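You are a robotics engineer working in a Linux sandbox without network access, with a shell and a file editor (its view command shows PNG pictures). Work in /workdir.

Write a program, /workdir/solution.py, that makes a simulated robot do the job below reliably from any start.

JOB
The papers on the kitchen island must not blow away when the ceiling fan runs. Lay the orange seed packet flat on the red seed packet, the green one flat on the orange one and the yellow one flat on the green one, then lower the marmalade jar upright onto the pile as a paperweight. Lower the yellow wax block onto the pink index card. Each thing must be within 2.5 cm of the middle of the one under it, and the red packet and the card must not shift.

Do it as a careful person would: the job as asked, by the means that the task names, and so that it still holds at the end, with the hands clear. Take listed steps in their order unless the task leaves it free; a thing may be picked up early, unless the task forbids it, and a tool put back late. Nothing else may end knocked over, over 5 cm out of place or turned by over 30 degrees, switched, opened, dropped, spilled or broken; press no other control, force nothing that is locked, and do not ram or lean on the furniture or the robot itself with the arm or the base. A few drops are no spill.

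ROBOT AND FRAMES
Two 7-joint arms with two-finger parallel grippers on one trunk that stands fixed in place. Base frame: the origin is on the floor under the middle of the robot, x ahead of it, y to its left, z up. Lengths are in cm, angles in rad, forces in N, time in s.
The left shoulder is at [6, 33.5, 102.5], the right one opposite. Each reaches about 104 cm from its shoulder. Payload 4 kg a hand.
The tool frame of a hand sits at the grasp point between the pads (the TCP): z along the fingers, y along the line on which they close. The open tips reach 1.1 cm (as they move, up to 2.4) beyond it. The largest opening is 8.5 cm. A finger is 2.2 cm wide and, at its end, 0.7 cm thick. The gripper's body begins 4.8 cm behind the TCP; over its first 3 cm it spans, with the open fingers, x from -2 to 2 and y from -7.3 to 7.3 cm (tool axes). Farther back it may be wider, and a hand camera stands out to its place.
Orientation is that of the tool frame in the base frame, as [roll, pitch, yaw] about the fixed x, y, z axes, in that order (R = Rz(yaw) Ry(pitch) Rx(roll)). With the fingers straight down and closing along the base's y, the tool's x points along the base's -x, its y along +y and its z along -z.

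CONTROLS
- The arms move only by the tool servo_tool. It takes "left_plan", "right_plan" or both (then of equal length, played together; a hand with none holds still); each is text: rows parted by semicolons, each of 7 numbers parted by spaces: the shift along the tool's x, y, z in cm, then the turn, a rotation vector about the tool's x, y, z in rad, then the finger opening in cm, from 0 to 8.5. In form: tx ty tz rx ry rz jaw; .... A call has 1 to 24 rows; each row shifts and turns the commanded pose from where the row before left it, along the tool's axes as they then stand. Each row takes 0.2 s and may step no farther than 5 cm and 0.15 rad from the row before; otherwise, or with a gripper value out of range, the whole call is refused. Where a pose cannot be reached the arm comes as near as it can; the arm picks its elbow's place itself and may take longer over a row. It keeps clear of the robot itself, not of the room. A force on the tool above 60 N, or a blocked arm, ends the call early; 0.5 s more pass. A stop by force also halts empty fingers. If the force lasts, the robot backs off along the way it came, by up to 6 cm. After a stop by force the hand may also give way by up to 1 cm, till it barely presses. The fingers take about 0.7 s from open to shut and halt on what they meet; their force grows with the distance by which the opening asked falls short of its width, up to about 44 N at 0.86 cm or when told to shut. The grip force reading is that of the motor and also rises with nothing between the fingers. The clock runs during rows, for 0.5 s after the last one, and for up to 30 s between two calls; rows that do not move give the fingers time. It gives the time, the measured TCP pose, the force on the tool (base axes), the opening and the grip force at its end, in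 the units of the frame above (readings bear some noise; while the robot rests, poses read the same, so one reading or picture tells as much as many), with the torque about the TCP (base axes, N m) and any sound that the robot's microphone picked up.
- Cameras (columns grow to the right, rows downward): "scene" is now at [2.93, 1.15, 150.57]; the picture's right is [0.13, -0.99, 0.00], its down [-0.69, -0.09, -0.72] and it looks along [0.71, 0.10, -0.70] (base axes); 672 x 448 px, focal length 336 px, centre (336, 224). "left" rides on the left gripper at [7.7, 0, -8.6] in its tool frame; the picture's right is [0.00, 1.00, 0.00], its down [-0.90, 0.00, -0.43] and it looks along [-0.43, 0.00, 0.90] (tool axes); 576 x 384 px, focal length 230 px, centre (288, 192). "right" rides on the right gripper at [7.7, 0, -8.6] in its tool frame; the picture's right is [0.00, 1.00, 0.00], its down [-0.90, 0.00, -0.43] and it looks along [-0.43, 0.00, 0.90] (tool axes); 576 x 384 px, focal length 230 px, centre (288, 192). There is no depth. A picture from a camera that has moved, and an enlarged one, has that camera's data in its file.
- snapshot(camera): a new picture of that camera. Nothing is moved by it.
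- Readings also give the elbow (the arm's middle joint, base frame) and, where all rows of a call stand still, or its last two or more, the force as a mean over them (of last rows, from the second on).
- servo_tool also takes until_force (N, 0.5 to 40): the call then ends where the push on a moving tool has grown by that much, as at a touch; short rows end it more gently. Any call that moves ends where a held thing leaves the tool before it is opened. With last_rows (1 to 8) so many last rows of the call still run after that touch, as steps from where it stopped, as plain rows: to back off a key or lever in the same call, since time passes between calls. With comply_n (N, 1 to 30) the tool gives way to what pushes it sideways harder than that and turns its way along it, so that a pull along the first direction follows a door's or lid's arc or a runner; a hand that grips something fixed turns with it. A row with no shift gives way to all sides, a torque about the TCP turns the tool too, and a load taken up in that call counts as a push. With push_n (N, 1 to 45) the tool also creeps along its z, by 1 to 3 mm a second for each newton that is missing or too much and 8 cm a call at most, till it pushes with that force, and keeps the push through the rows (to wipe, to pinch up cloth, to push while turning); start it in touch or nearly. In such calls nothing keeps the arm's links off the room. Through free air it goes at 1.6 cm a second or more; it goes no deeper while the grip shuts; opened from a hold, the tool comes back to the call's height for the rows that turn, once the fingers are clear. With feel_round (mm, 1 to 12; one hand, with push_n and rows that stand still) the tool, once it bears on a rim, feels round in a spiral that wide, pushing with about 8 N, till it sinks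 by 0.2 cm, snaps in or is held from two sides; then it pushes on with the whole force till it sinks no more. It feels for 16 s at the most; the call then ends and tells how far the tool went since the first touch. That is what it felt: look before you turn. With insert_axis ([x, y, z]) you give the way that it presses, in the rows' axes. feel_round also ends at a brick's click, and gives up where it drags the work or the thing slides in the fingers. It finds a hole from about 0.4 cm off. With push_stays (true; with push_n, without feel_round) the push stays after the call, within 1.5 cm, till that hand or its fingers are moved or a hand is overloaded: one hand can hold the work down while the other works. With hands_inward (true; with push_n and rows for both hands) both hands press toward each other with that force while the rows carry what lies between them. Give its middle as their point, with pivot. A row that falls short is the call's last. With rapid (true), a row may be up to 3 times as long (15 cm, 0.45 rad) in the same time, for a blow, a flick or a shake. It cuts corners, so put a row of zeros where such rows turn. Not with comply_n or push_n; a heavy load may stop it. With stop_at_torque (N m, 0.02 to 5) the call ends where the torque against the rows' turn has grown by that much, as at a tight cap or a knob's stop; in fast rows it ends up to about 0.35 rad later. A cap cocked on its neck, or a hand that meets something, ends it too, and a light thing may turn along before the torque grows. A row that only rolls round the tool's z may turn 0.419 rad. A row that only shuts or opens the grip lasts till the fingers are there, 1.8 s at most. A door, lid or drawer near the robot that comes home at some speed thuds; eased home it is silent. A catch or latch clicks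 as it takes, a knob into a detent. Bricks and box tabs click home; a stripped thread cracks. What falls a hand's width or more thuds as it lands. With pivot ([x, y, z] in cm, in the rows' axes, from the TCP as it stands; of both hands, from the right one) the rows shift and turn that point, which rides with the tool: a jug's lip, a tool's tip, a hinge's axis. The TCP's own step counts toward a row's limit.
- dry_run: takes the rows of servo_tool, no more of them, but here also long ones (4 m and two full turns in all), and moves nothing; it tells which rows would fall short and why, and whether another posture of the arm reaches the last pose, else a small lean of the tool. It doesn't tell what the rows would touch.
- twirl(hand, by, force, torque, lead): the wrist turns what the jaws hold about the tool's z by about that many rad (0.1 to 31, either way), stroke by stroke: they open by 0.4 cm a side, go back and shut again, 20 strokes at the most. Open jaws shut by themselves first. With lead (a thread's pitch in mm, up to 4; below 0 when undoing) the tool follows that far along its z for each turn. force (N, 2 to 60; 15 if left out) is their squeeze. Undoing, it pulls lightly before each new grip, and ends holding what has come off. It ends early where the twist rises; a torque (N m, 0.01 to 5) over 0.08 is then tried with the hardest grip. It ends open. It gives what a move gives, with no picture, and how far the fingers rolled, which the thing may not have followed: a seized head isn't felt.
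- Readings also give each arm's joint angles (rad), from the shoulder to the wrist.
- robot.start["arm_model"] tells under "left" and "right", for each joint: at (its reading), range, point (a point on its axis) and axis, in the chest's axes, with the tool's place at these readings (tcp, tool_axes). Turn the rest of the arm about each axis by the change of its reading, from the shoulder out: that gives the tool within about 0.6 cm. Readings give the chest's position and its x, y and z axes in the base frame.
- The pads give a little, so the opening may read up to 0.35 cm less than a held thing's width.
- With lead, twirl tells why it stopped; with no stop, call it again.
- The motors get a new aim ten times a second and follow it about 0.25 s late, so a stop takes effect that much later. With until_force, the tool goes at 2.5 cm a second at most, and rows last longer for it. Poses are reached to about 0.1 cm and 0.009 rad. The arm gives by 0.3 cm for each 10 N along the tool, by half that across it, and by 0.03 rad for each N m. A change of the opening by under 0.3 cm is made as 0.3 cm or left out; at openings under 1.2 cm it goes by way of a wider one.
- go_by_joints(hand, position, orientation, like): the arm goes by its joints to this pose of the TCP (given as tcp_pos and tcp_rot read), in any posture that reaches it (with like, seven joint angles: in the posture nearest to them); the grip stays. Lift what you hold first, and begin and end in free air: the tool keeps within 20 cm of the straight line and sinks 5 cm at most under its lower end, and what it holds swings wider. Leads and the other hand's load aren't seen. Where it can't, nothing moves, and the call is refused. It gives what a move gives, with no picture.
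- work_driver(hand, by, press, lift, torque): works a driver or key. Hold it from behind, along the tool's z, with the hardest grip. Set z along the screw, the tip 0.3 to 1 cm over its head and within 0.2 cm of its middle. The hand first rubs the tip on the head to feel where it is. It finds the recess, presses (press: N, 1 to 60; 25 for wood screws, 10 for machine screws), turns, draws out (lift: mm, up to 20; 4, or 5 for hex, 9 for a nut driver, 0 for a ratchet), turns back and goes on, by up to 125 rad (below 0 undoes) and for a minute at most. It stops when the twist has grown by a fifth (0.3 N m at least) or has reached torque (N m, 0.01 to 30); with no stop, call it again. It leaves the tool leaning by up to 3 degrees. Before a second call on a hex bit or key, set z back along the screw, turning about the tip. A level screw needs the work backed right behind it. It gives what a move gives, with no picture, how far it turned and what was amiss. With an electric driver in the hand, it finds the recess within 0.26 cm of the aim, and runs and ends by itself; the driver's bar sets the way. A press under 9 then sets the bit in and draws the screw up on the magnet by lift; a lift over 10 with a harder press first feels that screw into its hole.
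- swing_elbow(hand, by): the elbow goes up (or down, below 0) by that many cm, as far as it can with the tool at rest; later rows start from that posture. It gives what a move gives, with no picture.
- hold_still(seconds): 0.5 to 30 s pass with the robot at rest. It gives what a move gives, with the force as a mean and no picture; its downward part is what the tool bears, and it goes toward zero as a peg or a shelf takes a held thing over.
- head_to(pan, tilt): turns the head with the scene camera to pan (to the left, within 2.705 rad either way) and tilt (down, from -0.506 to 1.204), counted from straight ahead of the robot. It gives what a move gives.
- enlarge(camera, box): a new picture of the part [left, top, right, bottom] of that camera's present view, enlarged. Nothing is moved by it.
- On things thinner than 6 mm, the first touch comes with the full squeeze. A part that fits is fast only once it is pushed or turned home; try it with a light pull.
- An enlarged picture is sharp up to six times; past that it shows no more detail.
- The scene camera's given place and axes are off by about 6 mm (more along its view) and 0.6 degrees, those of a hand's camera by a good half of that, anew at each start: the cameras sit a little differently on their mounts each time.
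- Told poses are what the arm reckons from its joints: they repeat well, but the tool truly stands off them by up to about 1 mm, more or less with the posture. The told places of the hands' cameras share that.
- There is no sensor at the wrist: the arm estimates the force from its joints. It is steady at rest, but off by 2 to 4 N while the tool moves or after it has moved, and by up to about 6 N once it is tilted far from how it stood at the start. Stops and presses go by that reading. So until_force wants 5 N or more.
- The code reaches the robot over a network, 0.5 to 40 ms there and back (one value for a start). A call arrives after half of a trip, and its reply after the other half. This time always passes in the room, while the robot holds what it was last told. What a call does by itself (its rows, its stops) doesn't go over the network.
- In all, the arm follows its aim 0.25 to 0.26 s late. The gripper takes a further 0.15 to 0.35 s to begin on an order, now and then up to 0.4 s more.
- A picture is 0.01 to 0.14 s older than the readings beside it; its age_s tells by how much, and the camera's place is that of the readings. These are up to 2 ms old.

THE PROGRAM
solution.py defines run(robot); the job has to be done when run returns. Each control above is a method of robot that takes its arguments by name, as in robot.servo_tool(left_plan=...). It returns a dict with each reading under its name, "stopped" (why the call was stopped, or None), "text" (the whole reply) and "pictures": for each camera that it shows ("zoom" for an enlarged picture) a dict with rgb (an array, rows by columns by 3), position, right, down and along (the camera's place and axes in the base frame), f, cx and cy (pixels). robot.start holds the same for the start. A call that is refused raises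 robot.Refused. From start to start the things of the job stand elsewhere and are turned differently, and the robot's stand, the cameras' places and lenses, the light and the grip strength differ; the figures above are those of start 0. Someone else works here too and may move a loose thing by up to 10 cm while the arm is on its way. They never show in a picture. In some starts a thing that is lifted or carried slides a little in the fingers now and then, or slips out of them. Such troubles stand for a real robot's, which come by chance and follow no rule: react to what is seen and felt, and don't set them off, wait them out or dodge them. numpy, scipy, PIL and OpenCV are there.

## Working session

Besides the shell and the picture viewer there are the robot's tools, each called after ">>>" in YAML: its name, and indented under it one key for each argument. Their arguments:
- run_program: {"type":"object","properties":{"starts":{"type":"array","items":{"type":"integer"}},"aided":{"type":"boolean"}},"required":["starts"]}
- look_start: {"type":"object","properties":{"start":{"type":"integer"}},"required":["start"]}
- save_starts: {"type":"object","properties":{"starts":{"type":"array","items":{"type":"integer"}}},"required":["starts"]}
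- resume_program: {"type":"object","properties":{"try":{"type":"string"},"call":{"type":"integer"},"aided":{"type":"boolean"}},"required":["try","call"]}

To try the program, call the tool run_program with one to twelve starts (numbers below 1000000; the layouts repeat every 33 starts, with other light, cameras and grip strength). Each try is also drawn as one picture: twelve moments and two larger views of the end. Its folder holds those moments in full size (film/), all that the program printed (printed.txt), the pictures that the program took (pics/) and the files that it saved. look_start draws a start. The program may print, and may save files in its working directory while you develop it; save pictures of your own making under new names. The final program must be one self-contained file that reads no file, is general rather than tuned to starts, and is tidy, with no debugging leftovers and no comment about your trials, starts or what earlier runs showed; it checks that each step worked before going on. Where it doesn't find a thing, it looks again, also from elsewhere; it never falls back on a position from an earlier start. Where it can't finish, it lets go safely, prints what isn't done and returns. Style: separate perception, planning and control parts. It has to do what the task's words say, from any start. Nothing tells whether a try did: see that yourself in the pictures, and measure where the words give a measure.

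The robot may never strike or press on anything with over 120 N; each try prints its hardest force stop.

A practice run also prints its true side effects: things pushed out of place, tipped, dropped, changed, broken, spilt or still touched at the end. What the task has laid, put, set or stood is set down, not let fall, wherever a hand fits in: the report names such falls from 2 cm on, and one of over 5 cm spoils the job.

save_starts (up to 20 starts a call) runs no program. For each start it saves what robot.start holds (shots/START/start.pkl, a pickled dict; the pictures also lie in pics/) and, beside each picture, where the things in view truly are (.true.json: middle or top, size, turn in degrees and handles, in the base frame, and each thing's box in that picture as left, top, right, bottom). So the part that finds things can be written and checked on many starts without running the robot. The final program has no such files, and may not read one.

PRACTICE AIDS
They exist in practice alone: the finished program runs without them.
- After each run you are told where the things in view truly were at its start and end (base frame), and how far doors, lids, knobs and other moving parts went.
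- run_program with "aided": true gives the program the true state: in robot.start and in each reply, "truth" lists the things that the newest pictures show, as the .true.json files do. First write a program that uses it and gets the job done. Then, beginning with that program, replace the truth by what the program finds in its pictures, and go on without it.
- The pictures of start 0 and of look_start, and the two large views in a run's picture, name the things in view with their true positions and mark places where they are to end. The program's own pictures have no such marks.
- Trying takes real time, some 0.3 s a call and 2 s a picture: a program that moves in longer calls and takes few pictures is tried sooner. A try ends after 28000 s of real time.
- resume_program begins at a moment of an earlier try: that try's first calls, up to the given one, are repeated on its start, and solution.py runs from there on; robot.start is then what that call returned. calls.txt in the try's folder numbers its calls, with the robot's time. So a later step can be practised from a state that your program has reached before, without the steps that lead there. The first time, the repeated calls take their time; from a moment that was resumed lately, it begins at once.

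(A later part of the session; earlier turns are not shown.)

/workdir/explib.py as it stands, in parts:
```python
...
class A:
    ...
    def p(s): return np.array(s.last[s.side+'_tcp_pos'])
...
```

View /workdir/tmp/a.png

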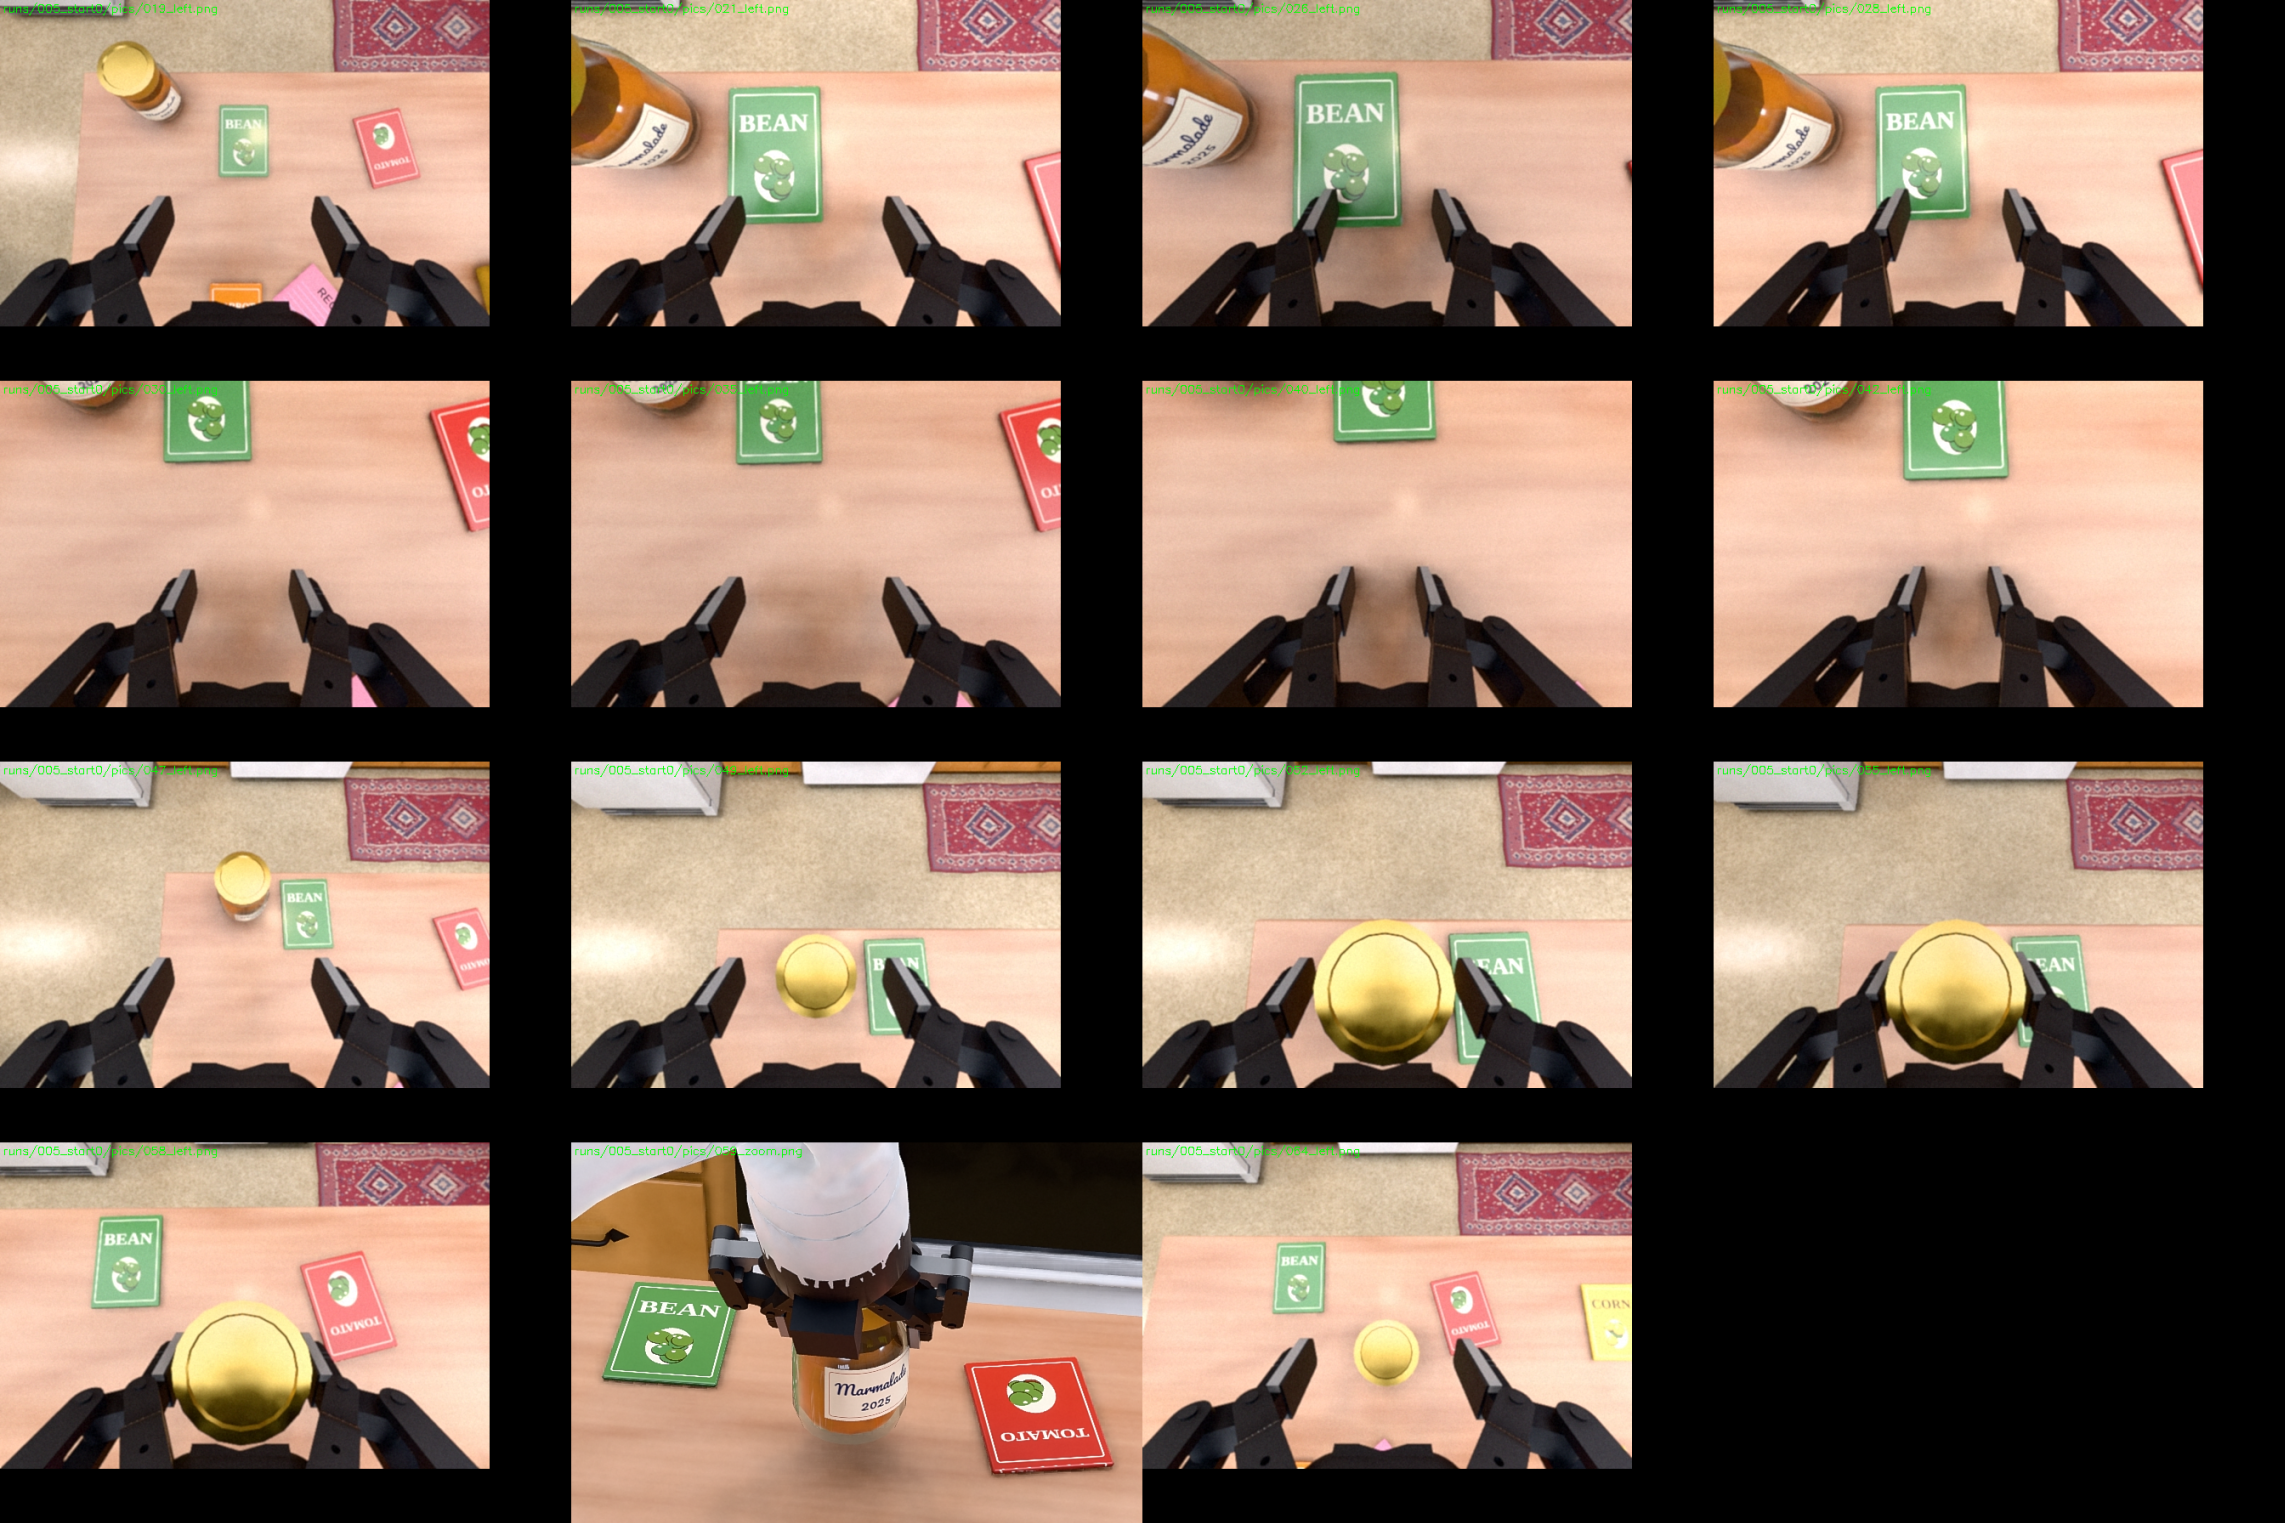

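```bash
cd /workdir; df -h . | tail -1; mkdir -p src; cat > src/a_models.py <<'E'
"""Pile four seed packets under a marmalade jar and weigh an index card down with a wax block.

Parts: models (things, hand, arm), perception, planning, control, and the job that ties them
together. Lengths are in cm and angles in rad, in the base frame unless said otherwise.
"""
from dataclasses import dataclass, field, replace
from functools import lru_cache
from itertools import product

import cv2
import numpy as np
from scipy import ndimage
from scipy.spatial.transform import Rotation

# ======================================================================================
# Models
# ======================================================================================

RED, ORANGE, GREEN, YELLOW = "red packet", "orange packet", "green packet", "yellow packet"
JAR, BLOCK, CARD = "marmalade jar", "wax block", "index card"
PACKETS = (RED, ORANGE, GREEN, YELLOW)
STEPS = ((ORANGE, RED), (GREEN, ORANGE), (YELLOW, GREEN), (JAR, YELLOW), (BLOCK, CARD))

SIZES = {JAR: (6.8, 6.8, 9.5), BLOCK: (8.0, 5.6, 2.6), CARD: (12.7, 7.6, 0.2),
         **{name: (11.0, 7.5, 0.4) for name in PACKETS}}
LID_RADIUS, LID_HEIGHT = 2.95, 1.4
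WORKTOP_HEIGHT = 88.0  # nominal: the height in use is felt with the fingers

SIDES = {"left": 1, "right": -1}
UPPER_ARM, FOREARM, WRIST_TO_TCP = 42.07, 31.43, 30.95
WIDE_OPEN = 8.5
PAD_HALF_WIDTH, PAD_THICKNESS, PAD_LENGTH = 1.1, 0.7, 3.75

# A hand's pose is an array of x, y, z, heading and tilt. The heading is the compass direction of
# the camera's side; the tilt leans the fingers that way. The jaws always close level.
Z, HEADING, TILT = 2, 3, 4


def wrap(angle, period=2 * np.pi):
    return (angle + period / 2) % period - period / 2


def turned(xy, angle):
    """Plane vectors turned about the vertical; shapes broadcast."""
    xy = np.asarray(xy, float)
    cos, sin = np.cos(angle), np.sin(angle)
    return np.stack([cos * xy[..., 0] - sin * xy[..., 1], sin * xy[..., 0] + cos * xy[..., 1]], -1)


def at_height(xy, z):
    xy = np.asarray(xy, float)
    return np.concatenate([xy, np.broadcast_to(z, xy.shape[:-1])[..., None]], -1)


def raised(pose, by):
    return pose + np.array([0, 0, by, 0, 0])


def tool_axes(poses):
    """Rotation matrices whose columns are the tool's x, y and z."""
    ch, sh = np.cos(poses[..., HEADING]), np.sin(poses[..., HEADING])
    ct, st = np.cos(poses[..., TILT]), np.sin(poses[..., TILT])
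    return np.stack([np.stack([ct * ch, ct * sh, st], -1), np.stack([sh, -ch, 0 * ch], -1),
                     np.stack([st * ch, st * sh, -ct], -1)], -1)


def subdivide(path, step, turn):
    """Poses along a polyline, the first included, at most `step` and `turn` apart."""
    poses = [path[0]]
    for a, b in zip(path, path[1:]):
        count = max(np.linalg.norm((b - a)[:3]) / step, np.linalg.norm((b - a)[3:]) / turn)
        poses.extend(np.linspace(a, b, int(np.ceil(count - 1e-9)) + 1)[1:])
    return np.array(poses)


@dataclass(eq=False)
class Thing:
    name: str
    xy: np.ndarray
    yaw: float  # direction of the long side
    z: float  # of the underside
    close_up: bool = False  # measured by a hand's camera

    @property
    def size(self):
        return np.array(SIZES[self.name])

    @property
    def top(self):
        return self.z + self.size[2]

    @property
    def flat(self):
        return self.size[2] < 1.0

    def gap(self, points):
        """Level distance of points from the footprint, negative inside it."""
        offset = points[..., :2] - self.xy
        if self.name == JAR:
            return np.hypot(offset[..., 0], offset[..., 1]) - self.size[0] / 2
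        excess = np.abs(turned(offset, -self.yaw)) - self.size[:2] / 2
        along, across = excess[..., 0], excess[..., 1]
        outside = np.hypot(np.maximum(along, 0), np.maximum(across, 0))
        return outside + np.minimum(np.maximum(along, across), 0)

    def footprint(self):
        return self.xy + turned(rim_of(self.name)[0], self.yaw)


@lru_cache(None)
def rim_of(name, spacing=0.5):
    """Points round a thing's footprint and their outward normals, in its own axes."""
    length, width, _ = SIZES[name]
    if name == JAR:
        normals = turned([1, 0], np.arange(0, 2 * np.pi, 2 * spacing / length))
        return normals * length / 2, normals
    corners = np.array([[1, -1], [1, 1], [-1, 1], [-1, -1], [1, -1]]) * [length / 2, width / 2]
    points, normals = [], []
    for k, (a, b) in enumerate(zip(corners, corners[1:])):
        count = round(np.linalg.norm(b - a) / spacing)
        points.extend(a + np.outer((np.arange(count) + 0.5) / count, b - a))
        normals.extend([turned([1, 0], k * np.pi / 2)] * count)
    return np.array(points), np.array(normals)


@dataclass
class World:
    top: float = WORKTOP_HEIGHT
    corners: np.ndarray = None  # of the island's top, counter-clockwise
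    things: dict = field(default_factory=dict)

    def others(self, name):
        return [thing for thing in self.things.values() if thing.name != name]

    def with_thing(self, thing):
        return replace(self, things={**self.things, thing.name: thing})

    def without(self, *names):
        return replace(self, things={k: v for k, v in self.things.items() if k not in names})

    def inset(self, points):
        """How far inside the island's edge points lie."""
        edges = np.roll(self.corners, -1, 0) - self.corners
        inward = turned(edges, np.pi / 2) / np.linalg.norm(edges, axis=1, keepdims=True)
        return ((points[..., None, :2] - self.corners) * inward).sum(-1).min(-1)


@dataclass
class Load:
    """A thing in the hand, placed relative to the TCP in level axes along the heading."""
    name: str
    offset: np.ndarray
    turn: float
    drop: float  # from the TCP down to the thing's underside

    @classmethod
    def of(cls, thing, pose):
        return cls(thing.name, turned(thing.xy - pose[:2], -pose[HEADING]),
                   thing.yaw - pose[HEADING], pose[Z] - thing.z)

    def thing_at(self, pose):
        return Thing(self.name, pose[:2] + turned(self.offset, pose[HEADING]),
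                     pose[HEADING] + self.turn, pose[Z] - self.drop, close_up=True)

    def underside(self, poses):
        rim = self.offset + turned(rim_of(self.name)[0], self.turn)
        return at_height(poses[:, None, :2] + turned(rim, poses[:, None, HEADING]),
                         poses[:, None, Z] - self.drop)


def tip_reach(opening):
    """How far the fingertips stand beyond the TCP."""
    return np.interp(opening, [0, 5.0, 7.0, 7.5, 8.5], [2.36, 2.04, 1.6, 1.42, 1.05])


def tip_drop(opening, tilt):
    """How far the fingertips' lowest edge lies under the TCP."""
    return tip_reach(opening) * np.cos(tilt) + PAD_HALF_WIDTH * np.abs(np.sin(tilt))


def box_points(spans, spacing):
    """Points over the faces of a box given by its x, y and z spans."""
    ticks = [np.linspace(a, b, int(np.ceil(abs(b - a) / spacing)) + 1) for a, b in spans]
    grid = np.array(list(product(*ticks)))
    return grid[np.isclose(grid[:, :, None], np.array(spans)).any((1, 2))]


@lru_cache(None)
def hand_points(opening):
    """Points over the hand, in the tool frame."""
    half, tip = opening / 2, tip_reach(opening)
    finger = np.vstack([
        box_points([(-PAD_HALF_WIDTH, PAD_HALF_WIDTH), (half, half + PAD_THICKNESS),
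                    (tip - 0.7, tip)], 0.75),
        box_points([(-1.1, 1.1), (half, half + 1.45), (tip - 4.4, tip - 0.7)], 1.3),
        box_points([(-1.9, 1.9), (half, max(half + 3.3, 6.6)), (-9.6, tip - 4.5)], 2.0)])
    body = [box_points(spans, 2.6) for spans in (
        [(-2.0, 2.0), (-3.9, 3.9), (-10.0, -4.8)],  # palm
        [(-3.8, 3.8), (-3.8, 3.8), (-20.0, -10.0)],  # wrist
        [(-5.5, -3.0), (-1.7, 1.7), (-12.4, -8.4)],  # connector
        [(5.0, 10.1), (-2.2, 2.2), (-12.0, -8.2)],  # camera
        [(3.8, 8.1), (-4.6, 4.6), (-17.3, -13.4)])]  # wrist housing
    return np.vstack([finger, finger * [1, -1, 1], *body])


def shoulder_of(side):
    return np.array([6.0, 33.5 * SIDES[side], 102.5])


def arm_posture(side, poses):
    """Shoulder-to-wrist distance, and the joint angles of the posture with the elbow on top."""
    fingers = tool_axes(poses)[..., 2]
    wrist = poses[..., :3] - WRIST_TO_TCP * fingers - shoulder_of(side)
    span = np.linalg.norm(wrist, axis=-1)
    azimuth = np.arctan2(wrist[..., 1], wrist[..., 0])
    bend = (span ** 2 - UPPER_ARM ** 2 - FOREARM ** 2) / (2 * UPPER_ARM * FOREARM)
    elbow = np.arccos(np.clip(bend, -1, 1))
    lift = np.arccos(wrist[..., 2] / span) - np.arctan2(FOREARM * np.sin(elbow),
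                                                        UPPER_ARM + FOREARM * np.cos(elbow))
    level = np.sin(lift + elbow)
    forearm = np.stack([level * np.cos(azimuth), level * np.sin(azimuth), np.cos(lift + elbow)], -1)
    pitch = np.arccos(np.clip((forearm * fingers).sum(-1), -1, 1))
    sign, zero = SIDES[side], 0 * span
    roll = sign * (azimuth - poses[..., HEADING])
    return span, np.stack([-sign * azimuth, lift, zero, elbow, zero, pitch, roll], -1)
E
cat > src/c_plan.py <<'E'


# ======================================================================================
# Planning
# ======================================================================================

TILTS = np.radians([0, 10, 15, 20, 25, 30, 35, 40, 45, 50])
HEADINGS = np.radians(np.arange(-180, 180, 15))
LOOK_HEIGHT = 18.0  # of the TCP over the island: the hand clears the jar on the pile
CARRY_CLEARANCE = 1.8  # of a load over flat things
TALL_MARGIN, FLAT_MARGIN = 1.0, 0.3  # least room between the hand and things
JAR_GRIP_DEPTH = 3.0
SLIDE_OPENING = 3.0


@dataclass
class Goal:
    xy: np.ndarray
    z: float
    yaw: float = None  # preferred direction of the long side


@dataclass
class Move:
    """What one hand is to do; the pose is where it grips, lets go or presses."""
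    side: str
    pose: np.ndarray
    cost: float
    path: list = None


def over(value, limit):
    return np.maximum(value - limit, 0)


def strain(side, poses):
    """Cost of poses to the arm: zero where they are easy, infinite out of reach."""
    span, joints = arm_posture(side, poses)
    azimuth, pitch, roll = (np.abs(joints[..., k]) for k in (0, 5, 6))
    reached = (span < 72.4) & (span > 26.0) & (azimuth < 2.0) & (pitch < 1.95) & (roll < 2.6)
    cost = 0.3 * over(span, 68.5) + 0.2 * over(30.0, span) + 1.5 * over(roll, 1.5) \
        + 2.0 * over(0.45, pitch)
    return np.where(reached, cost, np.inf)


def room(world, poses, opening, load=None):
    """For each pose, the least room that the hand and its load have from tall and flat things.

    Things count as columns, so what is free at a pose is free straight above it too.
    """
    points = poses[:, None, :3] + hand_points(opening) @ tool_axes(poses).swapaxes(1, 2)
    if load:
        points = np.concatenate([points, load.underside(poses)], 1)
    tall, flat = np.full(len(poses), np.inf), np.full(len(poses), np.inf)
    for thing in world.others(load and load.name):
        near = np.linalg.norm(poses[:, :2] - thing.xy, axis=1) < 28.0
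        low = (points[..., 2] < thing.top + (0.05 if thing.flat else 3.0)) & near[:, None]
        gaps = thing.gap(points[low])
        if not thing.flat:
            rise = points[low][:, 2] - thing.top
            gaps = np.where(rise > 0, np.hypot(over(gaps, 0), rise), gaps)
        np.minimum.at(flat if thing.flat else tall, np.nonzero(low)[0], gaps)
    return tall, flat


def pose_costs(world, side, poses, lift, opening=WIDE_OPEN):
    """Cost of working at poses that the hand enters and leaves from `lift` straight above."""
    cost = np.maximum(strain(side, poses), strain(side, raised(poses, lift)))
    reached = np.isfinite(cost)
    tall, flat = room(world, poses[reached], opening)
    crowding = 0.8 * over(3.0, tall) + 4.0 * over(0.9, flat)
    cost[reached] += np.where((tall >= TALL_MARGIN) & (flat >= FLAT_MARGIN), crowding, np.inf)
    return cost


def facing(side, xy, headings):
    """Headings, by whole turns, nearest to the direction from the shoulder."""
    offset = xy - shoulder_of(side)[:2]
    azimuth = np.arctan2(offset[1], offset[0])
    return azimuth + wrap(headings - azimuth)


def hover_rise(name):
    """From the grip up to where the open hand is clear of the thing."""
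    return {JAR: JAR_GRIP_DEPTH + 3.0, BLOCK: 3.0}.get(name, 2.2)


def grips(world, thing, side):
    """The ways in which one hand can take a thing, cheapest first."""
    if thing.name == JAR:
        ways = [(heading, 0, 0, 0) for heading in HEADINGS]
    elif thing.name == BLOCK:  # a skew grip turns the block into the jaws
        ways = [(thing.yaw + half + skew, along, 0, 7 * abs(skew) + 0.5 * abs(along))
                for half in (0, np.pi) for skew in np.radians([0, -8, 8, -16, 16])
                for along in (0, -1.5, 1.5)]
    else:
        ways = [(thing.yaw + half, along, across, 0.3 * abs(along) + 3 * abs(across))
                for half in (0, np.pi) for along in range(-4, 5) for across in (0, -0.2, 0.2)]
    heading, along, across, cost, tilt = np.array([(*way, t) for way in ways for t in TILTS]).T
    if thing.name == JAR:
        z = np.full(len(tilt), thing.top - JAR_GRIP_DEPTH)
    elif thing.name == BLOCK:
        z = thing.z + 0.6 + tip_drop(thing.size[1], tilt)
    else:
        z = thing.z + 0.1 + tip_drop(WIDE_OPEN, tilt)
    xy = thing.xy + turned(np.column_stack([along, across]), heading)
    poses = np.column_stack([xy, z, facing(side, thing.xy, heading), tilt])
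    cost = cost + 2.0 * tilt + 4.0 * over(tilt, 0.6)
    cost += pose_costs(world.without(thing.name), side, poses, hover_rise(thing.name) + 1.0)
    return [Move(side, poses[k], cost[k]) for k in np.argsort(cost) if np.isfinite(cost[k])]


def path_cost(world, side, path, opening, load=None):
    """Cost of a path, infinite where it is out of reach or comes too near to a thing."""
    poses = subdivide(path, 1.5, 0.12)
    if np.isinf(strain(side, poses[1:])).any():
        return np.inf
    tall, flat = room(world, poses, opening, load)
    if tall.min() < min(1.8, tall[0] - 0.2, tall[-1] - 0.2) or flat[1:].min(initial=9) < 0:
        return np.inf
    cost = 0.015 * len(poses) + 0.3 * over(3.0, tall.min())
    if load:  # a load travels over the island and, where it can, over nothing else
        middles = poses[:, :2] + turned(load.offset, poses[:, HEADING])
        inset = world.inset(middles)
        if inset.min() < min(4.0, inset[0] - 0.3, inset[-1] - 0.3):
            return np.inf
        gaps = [thing.gap(middles) for thing in world.others(load.name)]
        cost += 0.06 * (np.min(gaps, 0) < 4.5).sum()
    return cost


def carry_path(world, side, start, end, load):
    """The cheapest way for a load between two poses: straight, round things, or over them."""
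    line = (end - start)[:2]
    aside = np.append(turned(line, np.pi / 2) / max(np.linalg.norm(line), 1e-6), [0, 0, 0])
    bends = [[]] + [[(share, swerve) for share in shares]
                    for swerve in (6, -6, 12, -12, 18, -18, 26, -26)
                    for shares in ((0.5,), (0.15,), (0.85,), (0.0, 1.0))]
    flats = [thing.top for thing in world.others(load.name) if thing.flat]
    lowest = max(flats, default=world.top) + CARRY_CLEARANCE
    levels = [lowest] + sorted(thing.top + CARRY_CLEARANCE + 0.2
                               for thing in world.others(load.name) if not thing.flat)
    for level in levels:
        a, b = (raised(pose, level + load.drop - pose[Z]) for pose in (start, end))
        paths = [[a, *(a + share * (b - a) + swerve * aside for share, swerve in bend), b]
                 for bend in bends]
        costs = [path_cost(world, side, path, WIDE_OPEN, load) for path in paths]
        best = int(np.argmin(costs))
        if np.isfinite(costs[best]):
            return paths[best], costs[best] + 0.6 * (level - lowest)
    return None, np.inf


def releases(world, side, start, load, goal):
    """The poses from which the load, held as it is, can be set on the goal, cheapest first."""
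    headings = np.append(HEADINGS, start[HEADING])
    if goal.yaw is not None:
        headings = np.append(headings, goal.yaw - load.turn + np.array([0, np.pi]))
    headings = facing(side, goal.xy, headings)
    poses = np.column_stack([goal.xy - turned(load.offset, headings), 0 * headings + goal.z + load.drop,
                             headings, 0 * headings + start[TILT]])
    cost = 0.3 * np.abs(headings - start[HEADING])
    if goal.yaw is not None:
        cost += 0.9 * np.sqrt(np.abs(wrap(headings + load.turn - goal.yaw, np.pi)))
    cost += pose_costs(world.without(load.name), side, raised(poses, 0.2), hover_rise(load.name) + 1.0)
    return [Move(side, poses[k], cost[k]) for k in np.argsort(cost) if np.isfinite(cost[k])]


def delivery(world, side, start, load, goal):
    """The release and the carrying path for a load, or None."""
    for release in releases(world, side, start, load, goal)[:4]:
        path, cost = carry_path(world, side, start, release.pose, load)
        if path:
            return replace(release, path=path, cost=release.cost + cost)
    return None


def transfer(world, name, goal, bias=lambda move: 0.0):
    """The best grip from which the same hand can also set the thing on the goal, or None."""
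    thing = world.things[name]
    options, bound = [], np.inf
    for grip in sorted((replace(grip, cost=grip.cost + bias(grip)) for side in SIDES
                        for grip in grips(world, thing, side)), key=lambda move: move.cost):
        if grip.cost > bound + 1.0:
            break
        found = releases(world, grip.side, grip.pose, Load.of(thing, grip.pose), goal)
        if found:
            options.append(replace(grip, cost=grip.cost + found[0].cost))
            bound = min(bound, options[-1].cost)
    for grip in sorted(options, key=lambda move: move.cost)[:6]:
        if np.isfinite(grip.cost) and delivery(world, grip.side, grip.pose,
                                               Load.of(thing, grip.pose), goal):
            return grip
    return None


def can_grip(world, thing, below=np.inf):
    return any(grip.cost < below for side in SIDES for grip in grips(world, thing, side)[:1])


def slide(world, name):
    """A press on a thing and a path that slides it to where it is easy to take, or None."""
    thing = world.things[name]
    rim = thing.footprint()
    gaps = [(other, min(other.gap(rim).min() - 0.1, 1.0)) for other in world.others(name)]
    heading, tilt = np.array(list(product(HEADINGS, TILTS))).T
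    for length in (2.0, 3.5, 5.0, 7.5, 10.0, 13.0):
        options = []
        for shift in turned([length, 0], thing.yaw + np.arange(12) * np.pi / 6):
            moved = replace(thing, xy=thing.xy + shift)
            swept = rim + np.linspace(0, 1, 12)[:, None, None] * shift
            if world.inset(moved.xy) < min(4.0, world.inset(thing.xy)) \
                    or any(other.gap(swept).min() < least for other, least in gaps):
                continue
            ease = min((grip.cost for side in SIDES for grip in grips(world, moved, side)[:1]),
                       default=np.inf)
            for side in SIDES if np.isfinite(ease) else ():
                poses = np.column_stack([np.tile(thing.xy, (len(tilt), 1)),
                                         thing.top + tip_drop(SLIDE_OPENING, tilt),
                                         facing(side, thing.xy, heading), tilt])
                ends = poses + np.append(shift, [0, 0, 0])
                cost = 2.0 * tilt + sum(pose_costs(world.without(name), side, raised(p, 0.1), 3.0,
                                                   SLIDE_OPENING) for p in (poses, ends))
                k = np.argmin(cost)
                options.append(Move(side, poses[k], ease + cost[k], [ends[k]]))
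        best = min(options, key=lambda move: move.cost, default=None)
        if best and best.cost < 2.0 + length:
            return best
    return None


def free_spots(world, name, near, keep_off=()):
    """Goals on the bare island with room round them, best first; things in `keep_off` get more."""
    low, high = world.corners.min(0), world.corners.max(0)
    spots = np.array(list(product(np.arange(low[0], high[0], 3.0), np.arange(low[1], high[1], 3.0))))
    radius = np.hypot(*SIZES[name][:2]) / 2 if name != JAR else SIZES[name][0] / 2
    cost = 0.03 * np.linalg.norm(spots - near, axis=1)
    cost[world.inset(spots) < 6.0] = np.inf
    for other in world.others(name):
        gap = other.gap(spots) - radius
        cost += np.where(gap > 1.5, 0.2 * over(12.0 if other.name in keep_off else 5.0, gap), np.inf)
    goals = []
    for k in np.argsort(cost):
        if np.isfinite(cost[k]) and all(np.linalg.norm(spots[k] - goal.xy) > 7 for goal in goals):
            goals.append(Goal(spots[k], world.top, 0.0 if name != JAR else None))
    return goals[:8]


def look_pose(world, side, xy):
    """A pose clear over all things from which the hand's camera sees a place and its surroundings."""
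    offset = xy - shoulder_of(side)[:2]
    distance, heading = np.linalg.norm(offset), np.arctan2(offset[1], offset[0])
    tilt = np.interp(distance, [35, 70], [0, np.radians(25)])
    radius = np.clip(distance - np.interp(distance, [35, 70], [1, 9]), 30, 75)
    place = shoulder_of(side)[:2] + turned([radius, 0], heading)
    return np.array([*place, world.top + LOOK_HEIGHT, heading, tilt])


def park_pose(world, side):
    sign = SIDES[side]
    return np.array([24.0, 66.0 * sign, world.top + 24.0, sign, 0.0])


def free_path(world, side, start, end, opening):
    """A way for the empty hand: straight, or else by way of poses over its ends. None if blocked."""
    def above(pose):
        heights = [z for z in world.top + np.array([7.0, 11.0, 15.5]) if z > pose[Z]]
        return [[]] + [[pose + [0, 0, z - pose[Z], 0, lean]]
                       for z in heights for lean in np.radians([0, 10, 20])]

    paths = [[start, *first, *last, end] for first in above(start) for last in above(end)]
    for path in sorted(paths, key=lambda p: (len(p), len(subdivide(p, 1.0, 0.04)))):
        if np.isfinite(path_cost(world, side, path, opening)):
            return path[1:]
    return None
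E
cat > offplan.py <<'E'
import json,sys,time
exec(open('src/a_models.py').read()); exec(open('src/c_plan.py').read())
np.set_printoptions(precision=1,suppress=True,linewidth=160)
NAMES={'carrot seed packet':ORANGE,'tomato seed packet':RED,'bean seed packet':GREEN,'corn seed packet':YELLOW,'marmalade jar':JAR,'beeswax block':BLOCK,'batch card':CARD}
def from_truth(t):
    n=NAMES[t['name']]
    return Thing(n,np.array(t['centre'][:2]),np.radians(t['yaw']+(90 if n in PACKETS else 0)),t['foot_top_z'][0],True)
def layout(s):
    w=World()
    for c in ['scene','left','right']:
        for t in json.load(open(f'shots/{s}/pics/000_{c}.true.json'))['things']:
            if t['name'] in NAMES: w.things[NAMES[t['name']]]=from_truth(t)
    P=np.array([t.xy for t in w.things.values()]); lo=P.min(0)-5; hi=P.max(0)+5
    w.corners=np.array([[lo[0],lo[1]],[hi[0],lo[1]],[hi[0],hi[1]],[lo[0],hi[1]]])
    return w
def show(p): return '(%.1f %.1f h%.0f t%.0f)'%(p[0],p[1],np.degrees(p[3]),np.degrees(p[4]))
if __name__=='__main__':
  for s in range(33):
    w=layout(s); out=[]; t0=time.time()
    for n,b in STEPS:
        B=w.things[b]; goal=Goal(B.xy,B.top,None if n==JAR else B.yaw)
        g=transfer(w,n,goal)
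        if g is None:
            sl=slide(w,n) if n!=JAR else None
            out.append(f'\n    {n} NONE grip={can_grip(w,w.things[n])} nojar={transfer(w.without(JAR),n,goal) is not None if n!=JAR else 0} slide={sl and (sl.path[0]-sl.pose)[:2]}\n    ')
            w.things[n]=Thing(n,B.xy,B.yaw,B.top); continue
        L=Load.of(w.things[n],g.pose); d=delivery(w,g.side,g.pose,L,goal)
        fp=free_path(w,g.side,look_pose(w,g.side,w.things[n].xy),raised(g.pose,hover_rise(n)),8.5)
        w.things[n]=L.thing_at(d.pose)
        fq=free_path(w,g.side,raised(d.pose,hover_rise(n)),look_pose(w,g.side,B.xy),8.5)
        out.append('%s %s c%.1f t%.0f o%.0f/%.1f mis%.0f z%.1f v%d %s%s|'%(n[:3],g.side[0],g.cost,np.degrees(g.pose[4]),L.offset[0],L.offset[1],np.degrees(wrap(w.things[n].yaw-B.yaw,np.pi)),d.path[0][2]-L.drop-88,len(d.path)-2,fp and len(fp),fq and len(fq)))
    print(s,'%.1fs'%(time.time()-t0),' '.join(out))
E
python3 offplan.py
```

```text
/dev/vda        252G  1.6G   80G   2% /
0 0.5s ora r c1.3 t35 o0/0.0 mis-0 z2.2 v1 11| gre l c2.1 t35 o0/0.0 mis-29 z2.6 v1 11| yel r c2.0 t35 o0/0.0 mis30 z3.0 v0 11| mar l c2.1 t40 o0/0.0 mis-85 z3.4 v1 11| wax r c0.5 t10 o0/0.0 mis0 z3.4 v1 11|
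1 0.4s ora l c2.2 t25 o-3/-0.0 mis0 z2.2 v1 11| gre l c1.0 t15 o0/0.0 mis0 z2.6 v0 11| yel r c1.9 t30 o1/-0.0 mis0 z3.0 v1 11| mar l c2.4 t45 o0/0.0 mis87 z3.4 v1 11| wax r c0.4 t0 o0/0.0 mis0 z3.4 v0 11|
2 0.4s ora l c1.6 t10 o4/0.0 mis0 z2.2 v0 11| gre l c0.5 t15 o0/0.0 mis0 z2.6 v1 11| yel l c0.0 t0 o0/0.0 mis0 z3.0 v1 11| mar l c1.5 t35 o0/0.0 mis90 z3.4 v1 11| wax r c1.0 t30 o0/0.0 mis0 z3.4 v1 11|
3 0.7s ora l c1.6 t20 o0/0.0 mis-40 z2.2 v1 11| gre l c0.9 t20 o0/0.0 mis-0 z2.6 v1 11| yel l c3.5 t45 o0/0.0 mis0 z3.0 v1 11| mar l c0.9 t25 o0/0.0 mis81 z3.4 v0 11| wax r c4.9 t35 o0/0.0 mis-0 z3.4 v1 11|
4 0.7s ora l c0.4 t0 o0/0.0 mis0 z2.2 v1 11| gre l c1.3 t25 o0/0.0 mis0 z2.6 v1 11| yel l c1.0 t15 o0/0.0 mis-0 z3.0 v1 11| mar r c0.9 t25 o0/0.0 mis-20 z3.4 v0 11| wax r c4.8 t35 o0/0.0 mis0 z3.4 v1 11|
5 0.5s ora l c0.1 t0 o0/0.0 mis0 z2.2 v0 11| gre l c1.2 t30 o0/0.0 mis-0 z2.6 v0 11| yel l c2.1 t15 o0/0.0 mis0 z3.0 v0 11| mar l c0.9 t25 o0/0.0 mis-1 z3.4 v0 11| wax r c0.5 t15 o0/0.0 mis0 z3.4 v1 11|
6 0.6s ora l c0.3 t0 o0/0.0 mis0 z2.2 v0 11| gre l c0.2 t0 o0/0.0 mis0 z2.6 v0 11| yel r c4.0 t35 o-4/-0.0 mis0 z11.5 v0 11| mar l c0.5 t15 o0/0.0 mis26 z3.4 v0 11| wax r c0.8 t15 o0/0.0 mis0 z3.4 v0 11|
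7 0.4s ora l c0.7 t0 o2/-0.0 mis0 z2.2 v0 11| gre l c0.3 t0 o0/0.0 mis0 z2.6 v1 11| yel r c0.4 t10 o0/0.0 mis0 z3.0 v0 11| mar l c1.0 t30 o0/0.0 mis-6 z3.4 v1 11| wax r c1.7 t25 o0/0.0 mis-0 z3.4 v1 11|
8 0.5s ora l c0.6 t15 o0/0.0 mis0 z2.2 v0 11| gre l c0.6 t15 o0/0.0 mis0 z2.6 v0 11| yel l c1.4 t35 o0/0.0 mis0 z3.0 v0 11| mar l c2.2 t40 o0/0.0 mis-41 z3.4 v0 11| wax r c0.7 t15 o0/0.0 mis0 z3.4 v0 11|
9 0.5s ora l c0.1 t0 o0/0.0 mis0 z2.2 v0 11| gre l c7.5 t50 o4/-0.2 mis-26 z2.6 v0 11| yel l c1.1 t25 o0/0.0 mis0 z3.0 v1 11| mar l c0.5 t15 o0/0.0 mis-36 z3.4 v0 11| wax r c0.9 t10 o0/0.0 mis0 z3.4 v0 11|
10 0.5s ora l c0.2 t0 o0/0.0 mis0 z2.2 v0 11| gre l c0.8 t20 o0/0.0 mis-0 z2.6 v0 11| yel r c1.5 t25 o0/0.0 mis29 z3.0 v1 11| mar l c1.0 t30 o0/0.0 mis75 z3.4 v0 11| wax r c1.4 t30 o0/0.0 mis0 z3.4 v1 11|
11 0.6s ora l c1.8 t20 o0/0.0 mis77 z2.2 v1 11| gre l c1.3 t35 o0/0.0 mis0 z2.6 v1 11| yel r c2.2 t35 o1/0.0 mis15 z3.0 v1 11| mar l c1.8 t40 o0/0.0 mis79 z3.4 v0 11| wax r c4.3 t50 o0/0.0 mis-38 z3.4 v0 11|
12 0.6s ora l c0.3 t0 o0/0.0 mis0 z2.2 v0 11| gre l c1.2 t25 o0/0.0 mis0 z2.6 v1 11| yel r c2.4 t0 o-4/-0.0 mis0 z3.0 v1 21| mar r c0.0 t0 o0/0.0 mis68 z3.4 v1 11| wax r c0.1 t0 o0/0.0 mis0 z3.4 v0 11|
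13 0.6s ora l c0.6 t10 o0/0.0 mis0 z2.2 v1 11| gre l c1.2 t25 o0/0.0 mis0 z2.6 v0 11| yel r c2.5 t25 o1/-0.0 mis0 z3.0 v1 11| mar r c1.9 t40 o0/0.0 mis-82 z3.4 v0 11| wax r c1.2 t10 o0/0.0 mis35 z3.4 v0 11|
14 0.6s ora l c0.4 t0 o0/0.0 mis-0 z2.2 v0 11| gre l c0.1 t0 o0/0.0 mis0 z2.6 v0 11| yel l c0.1 t0 o0/0.0 mis0 z3.0 v1 11| mar l c0.0 t0 o-0/0.0 mis-89 z3.4 v0 11| wax r c0.1 t0 o0/0.0 mis0 z3.4 v0 11|
15 0.7s ora l c0.5 t0 o1/0.0 mis-0 z2.2 v0 11| gre l c0.6 t10 o0/0.0 mis0 z2.6 v0 11| yel r c0.8 t15 o0/0.0 mis0 z4.6 v1 11| mar r c0.4 t10 o0/0.0 mis-46 z3.4 v0 11| wax r c0.6 t0 o0/0.0 mis0 z3.4 v1 11|
16 0.5s ora l c1.6 t10 o3/-0.0 mis0 z2.2 v1 11| gre l c0.5 t0 o0/0.0 mis-0 z2.6 v1 11| yel r c2.4 t35 o0/0.0 mis-40 z3.0 v1 11| mar l c1.0 t30 o0/0.0 mis-46 z3.4 v1 11| wax l c0.1 t0 o0/0.0 mis0 z3.4 v0 11|
17 0.4s ora l c0.5 t10 o0/0.0 mis0 z2.2 v1 11| gre l c0.5 t10 o0/0.0 mis0 z2.6 v1 11| yel r c1.3 t30 o0/0.0 mis0 z3.0 v0 11| mar r c1.7 t35 o0/0.0 mis3 z3.4 v0 11| wax r c1.0 t0 o0/0.0 mis0 z3.4 v0 11|
18 0.6s ora l c0.3 t0 o0/0.0 mis0 z2.2 v0 11| gre l c0.4 t0 o0/0.0 mis0 z2.6 v0 11| yel l c1.3 t30 o0/0.0 mis0 z3.0 v0 11| mar l c1.0 t30 o0/0.0 mis-61 z3.4 v1 11| wax r c1.6 t35 o0/0.0 mis0 z3.4 v0 11|
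19 0.6s ora l c0.1 t0 o0/0.0 mis0 z2.2 v0 11| gre r c3.1 t30 o4/0.0 mis0 z2.6 v0 21| yel r c0.1 t0 o0/0.0 mis-0 z3.0 v0 11| mar l c0.5 t15 o0/0.0 mis57 z3.4 v1 11| wax r c0.3 t0 o0/0.0 mis0 z3.4 v1 11|
20 0.5s ora l c0.9 t20 o0/0.0 mis-0 z2.2 v1 11| gre l c0.6 t10 o0/0.0 mis0 z2.6 v1 11| yel r c1.2 t15 o0/0.0 mis34 z3.0 v0 11| mar l c1.3 t35 o0/0.0 mis80 z3.4 v1 11| wax r c5.0 t45 o0/0.0 mis21 z3.4 v1 11|
21 0.4s ora r c0.0 t0 o0/0.0 mis0 z2.2 v0 11| gre l c0.6 t15 o0/0.0 mis0 z2.6 v1 11| yel r c0.3 t0 o0/0.0 mis0 z3.0 v0 11| mar r c0.7 t20 o0/0.0 mis22 z3.4 v0 11| wax r c0.1 t0 o0/0.0 mis0 z3.4 v1 11|
22 0.4s ora l c0.1 t0 o0/0.0 mis0 z2.2 v0 11| gre l c1.6 t35 o0/0.0 mis0 z2.6 v0 11| yel r c1.0 t25 o0/0.0 mis0 z3.0 v0 11| mar l c2.8 t45 o0/0.0 mis23 z3.4 v1 11| wax r c0.1 t0 o0/0.0 mis0 z3.4 v1 11|
23 0.6s ora l c0.3 t0 o0/0.0 mis0 z2.2 v0 11| gre l c0.3 t0 o0/0.0 mis-0 z2.6 v0 11| yel r c0.5 t0 o0/0.0 mis0 z4.6 v1 11| mar r c0.9 t25 o0/0.0 mis-46 z3.4 v1 11| wax r c0.2 t0 o0/0.0 mis0 z3.4 v0 11|
24 0.6s ora l c0.1 t0 o0/0.0 mis0 z2.2 v0 11| gre l c0.8 t15 o0/0.0 mis0 z2.6 v1 11| yel l c1.6 t20 o1/-0.0 mis-0 z3.0 v1 11| mar l c0.3 t10 o0/0.0 mis-40 z3.4 v0 11| wax r c0.9 t15 o0/0.0 mis0 z3.4 v1 11|
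25 1.0s ora l c3.6 t0 o-4/0.0 mis-46 z11.5 v1 21| gre l c1.0 t0 o0/0.0 mis60 z2.6 v1 11| yel r c1.0 t0 o3/0.0 mis-0 z3.0 v0 11| mar l c0.0 t0 o0/0.0 mis62 z3.4 v0 11| wax r c0.7 t0 o0/0.0 mis33 z3.4 v0 11|
26 0.7s ora l c1.3 t0 o1/0.0 mis37 z2.2 v1 11| gre l c0.8 t15 o0/0.0 mis0 z2.6 v1 11| yel r c1.3 t15 o0/0.0 mis15 z3.0 v1 11| mar l c0.5 t15 o0/0.0 mis-29 z3.4 v0 11| wax r c0.2 t0 o0/0.0 mis0 z3.4 v0 11|
27 0.7s ora l c0.6 t0 o0/0.0 mis0 z2.2 v1 11| gre l c0.9 t10 o0/0.0 mis0 z2.6 v0 11| yel r c1.3 t25 o0/0.0 mis0 z3.0 v1 11| mar l c1.6 t35 o0/0.0 mis53 z3.4 v1 11| wax l c1.6 t30 o0/0.0 mis0 z3.4 v1 12|
28 0.5s ora l c0.3 t0 o1/0.0 mis0 z2.2 v0 11| 
    green packet NONE grip=False nojar=True slide=[-7.5  0. ]
     yel r c1.1 t30 o0/0.0 mis0 z3.0 v0 11| mar l c1.3 t35 o0/0.0 mis87 z3.4 v1 11| wax r c0.2 t0 o0/0.0 mis0 z3.4 v0 11|
29 0.8s ora l c0.6 t0 o0/0.0 mis0 z2.2 v1 11| gre l c1.3 t15 o0/0.0 mis-0 z2.6 v1 11| yel r c0.7 t10 o0/0.0 mis0 z3.0 v1 11| mar r c0.8 t20 o0/0.0 mis27 z3.4 v1 11| wax r c0.5 t0 o0/0.0 mis0 z3.4 v0 11|
30 0.5s 
    orange packet NONE grip=False nojar=False slide=[-1.7  1. ]
     gre r c1.2 t25 o0/0.0 mis0 z2.6 v1 11| yel r c0.5 t0 o0/0.0 mis0 z3.0 v0 11| mar r c0.7 t20 o0/0.0 mis-85 z3.4 v0 11| wax r c0.5 t10 o0/0.0 mis-0 z3.4 v0 11|
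31 0.7s ora l c0.2 t0 o0/0.0 mis0 z2.2 v0 11| gre l c0.2 t0 o0/0.0 mis0 z2.6 v0 11| yel l c0.3 t0 o0/0.0 mis-0 z4.6 v1 21| mar l c0.0 t0 o-0/0.0 mis-79 z3.4 v1 11| wax l c0.0 t0 o0/0.0 mis0 z3.4 v0 11|
32 0.6s ora l c0.1 t0 o0/0.0 mis0 z2.2 v0 11| gre l c0.8 t0 o2/0.0 mis0 z2.6 v1 11| yel r c0.7 t15 o0/0.0 mis0 z3.0 v1 11| mar l c0.3 t10 o0/0.0 mis79 z3.4 v1 11| wax r c0.9 t0 o0/0.0 mis-55 z3.4 v0 11|
```

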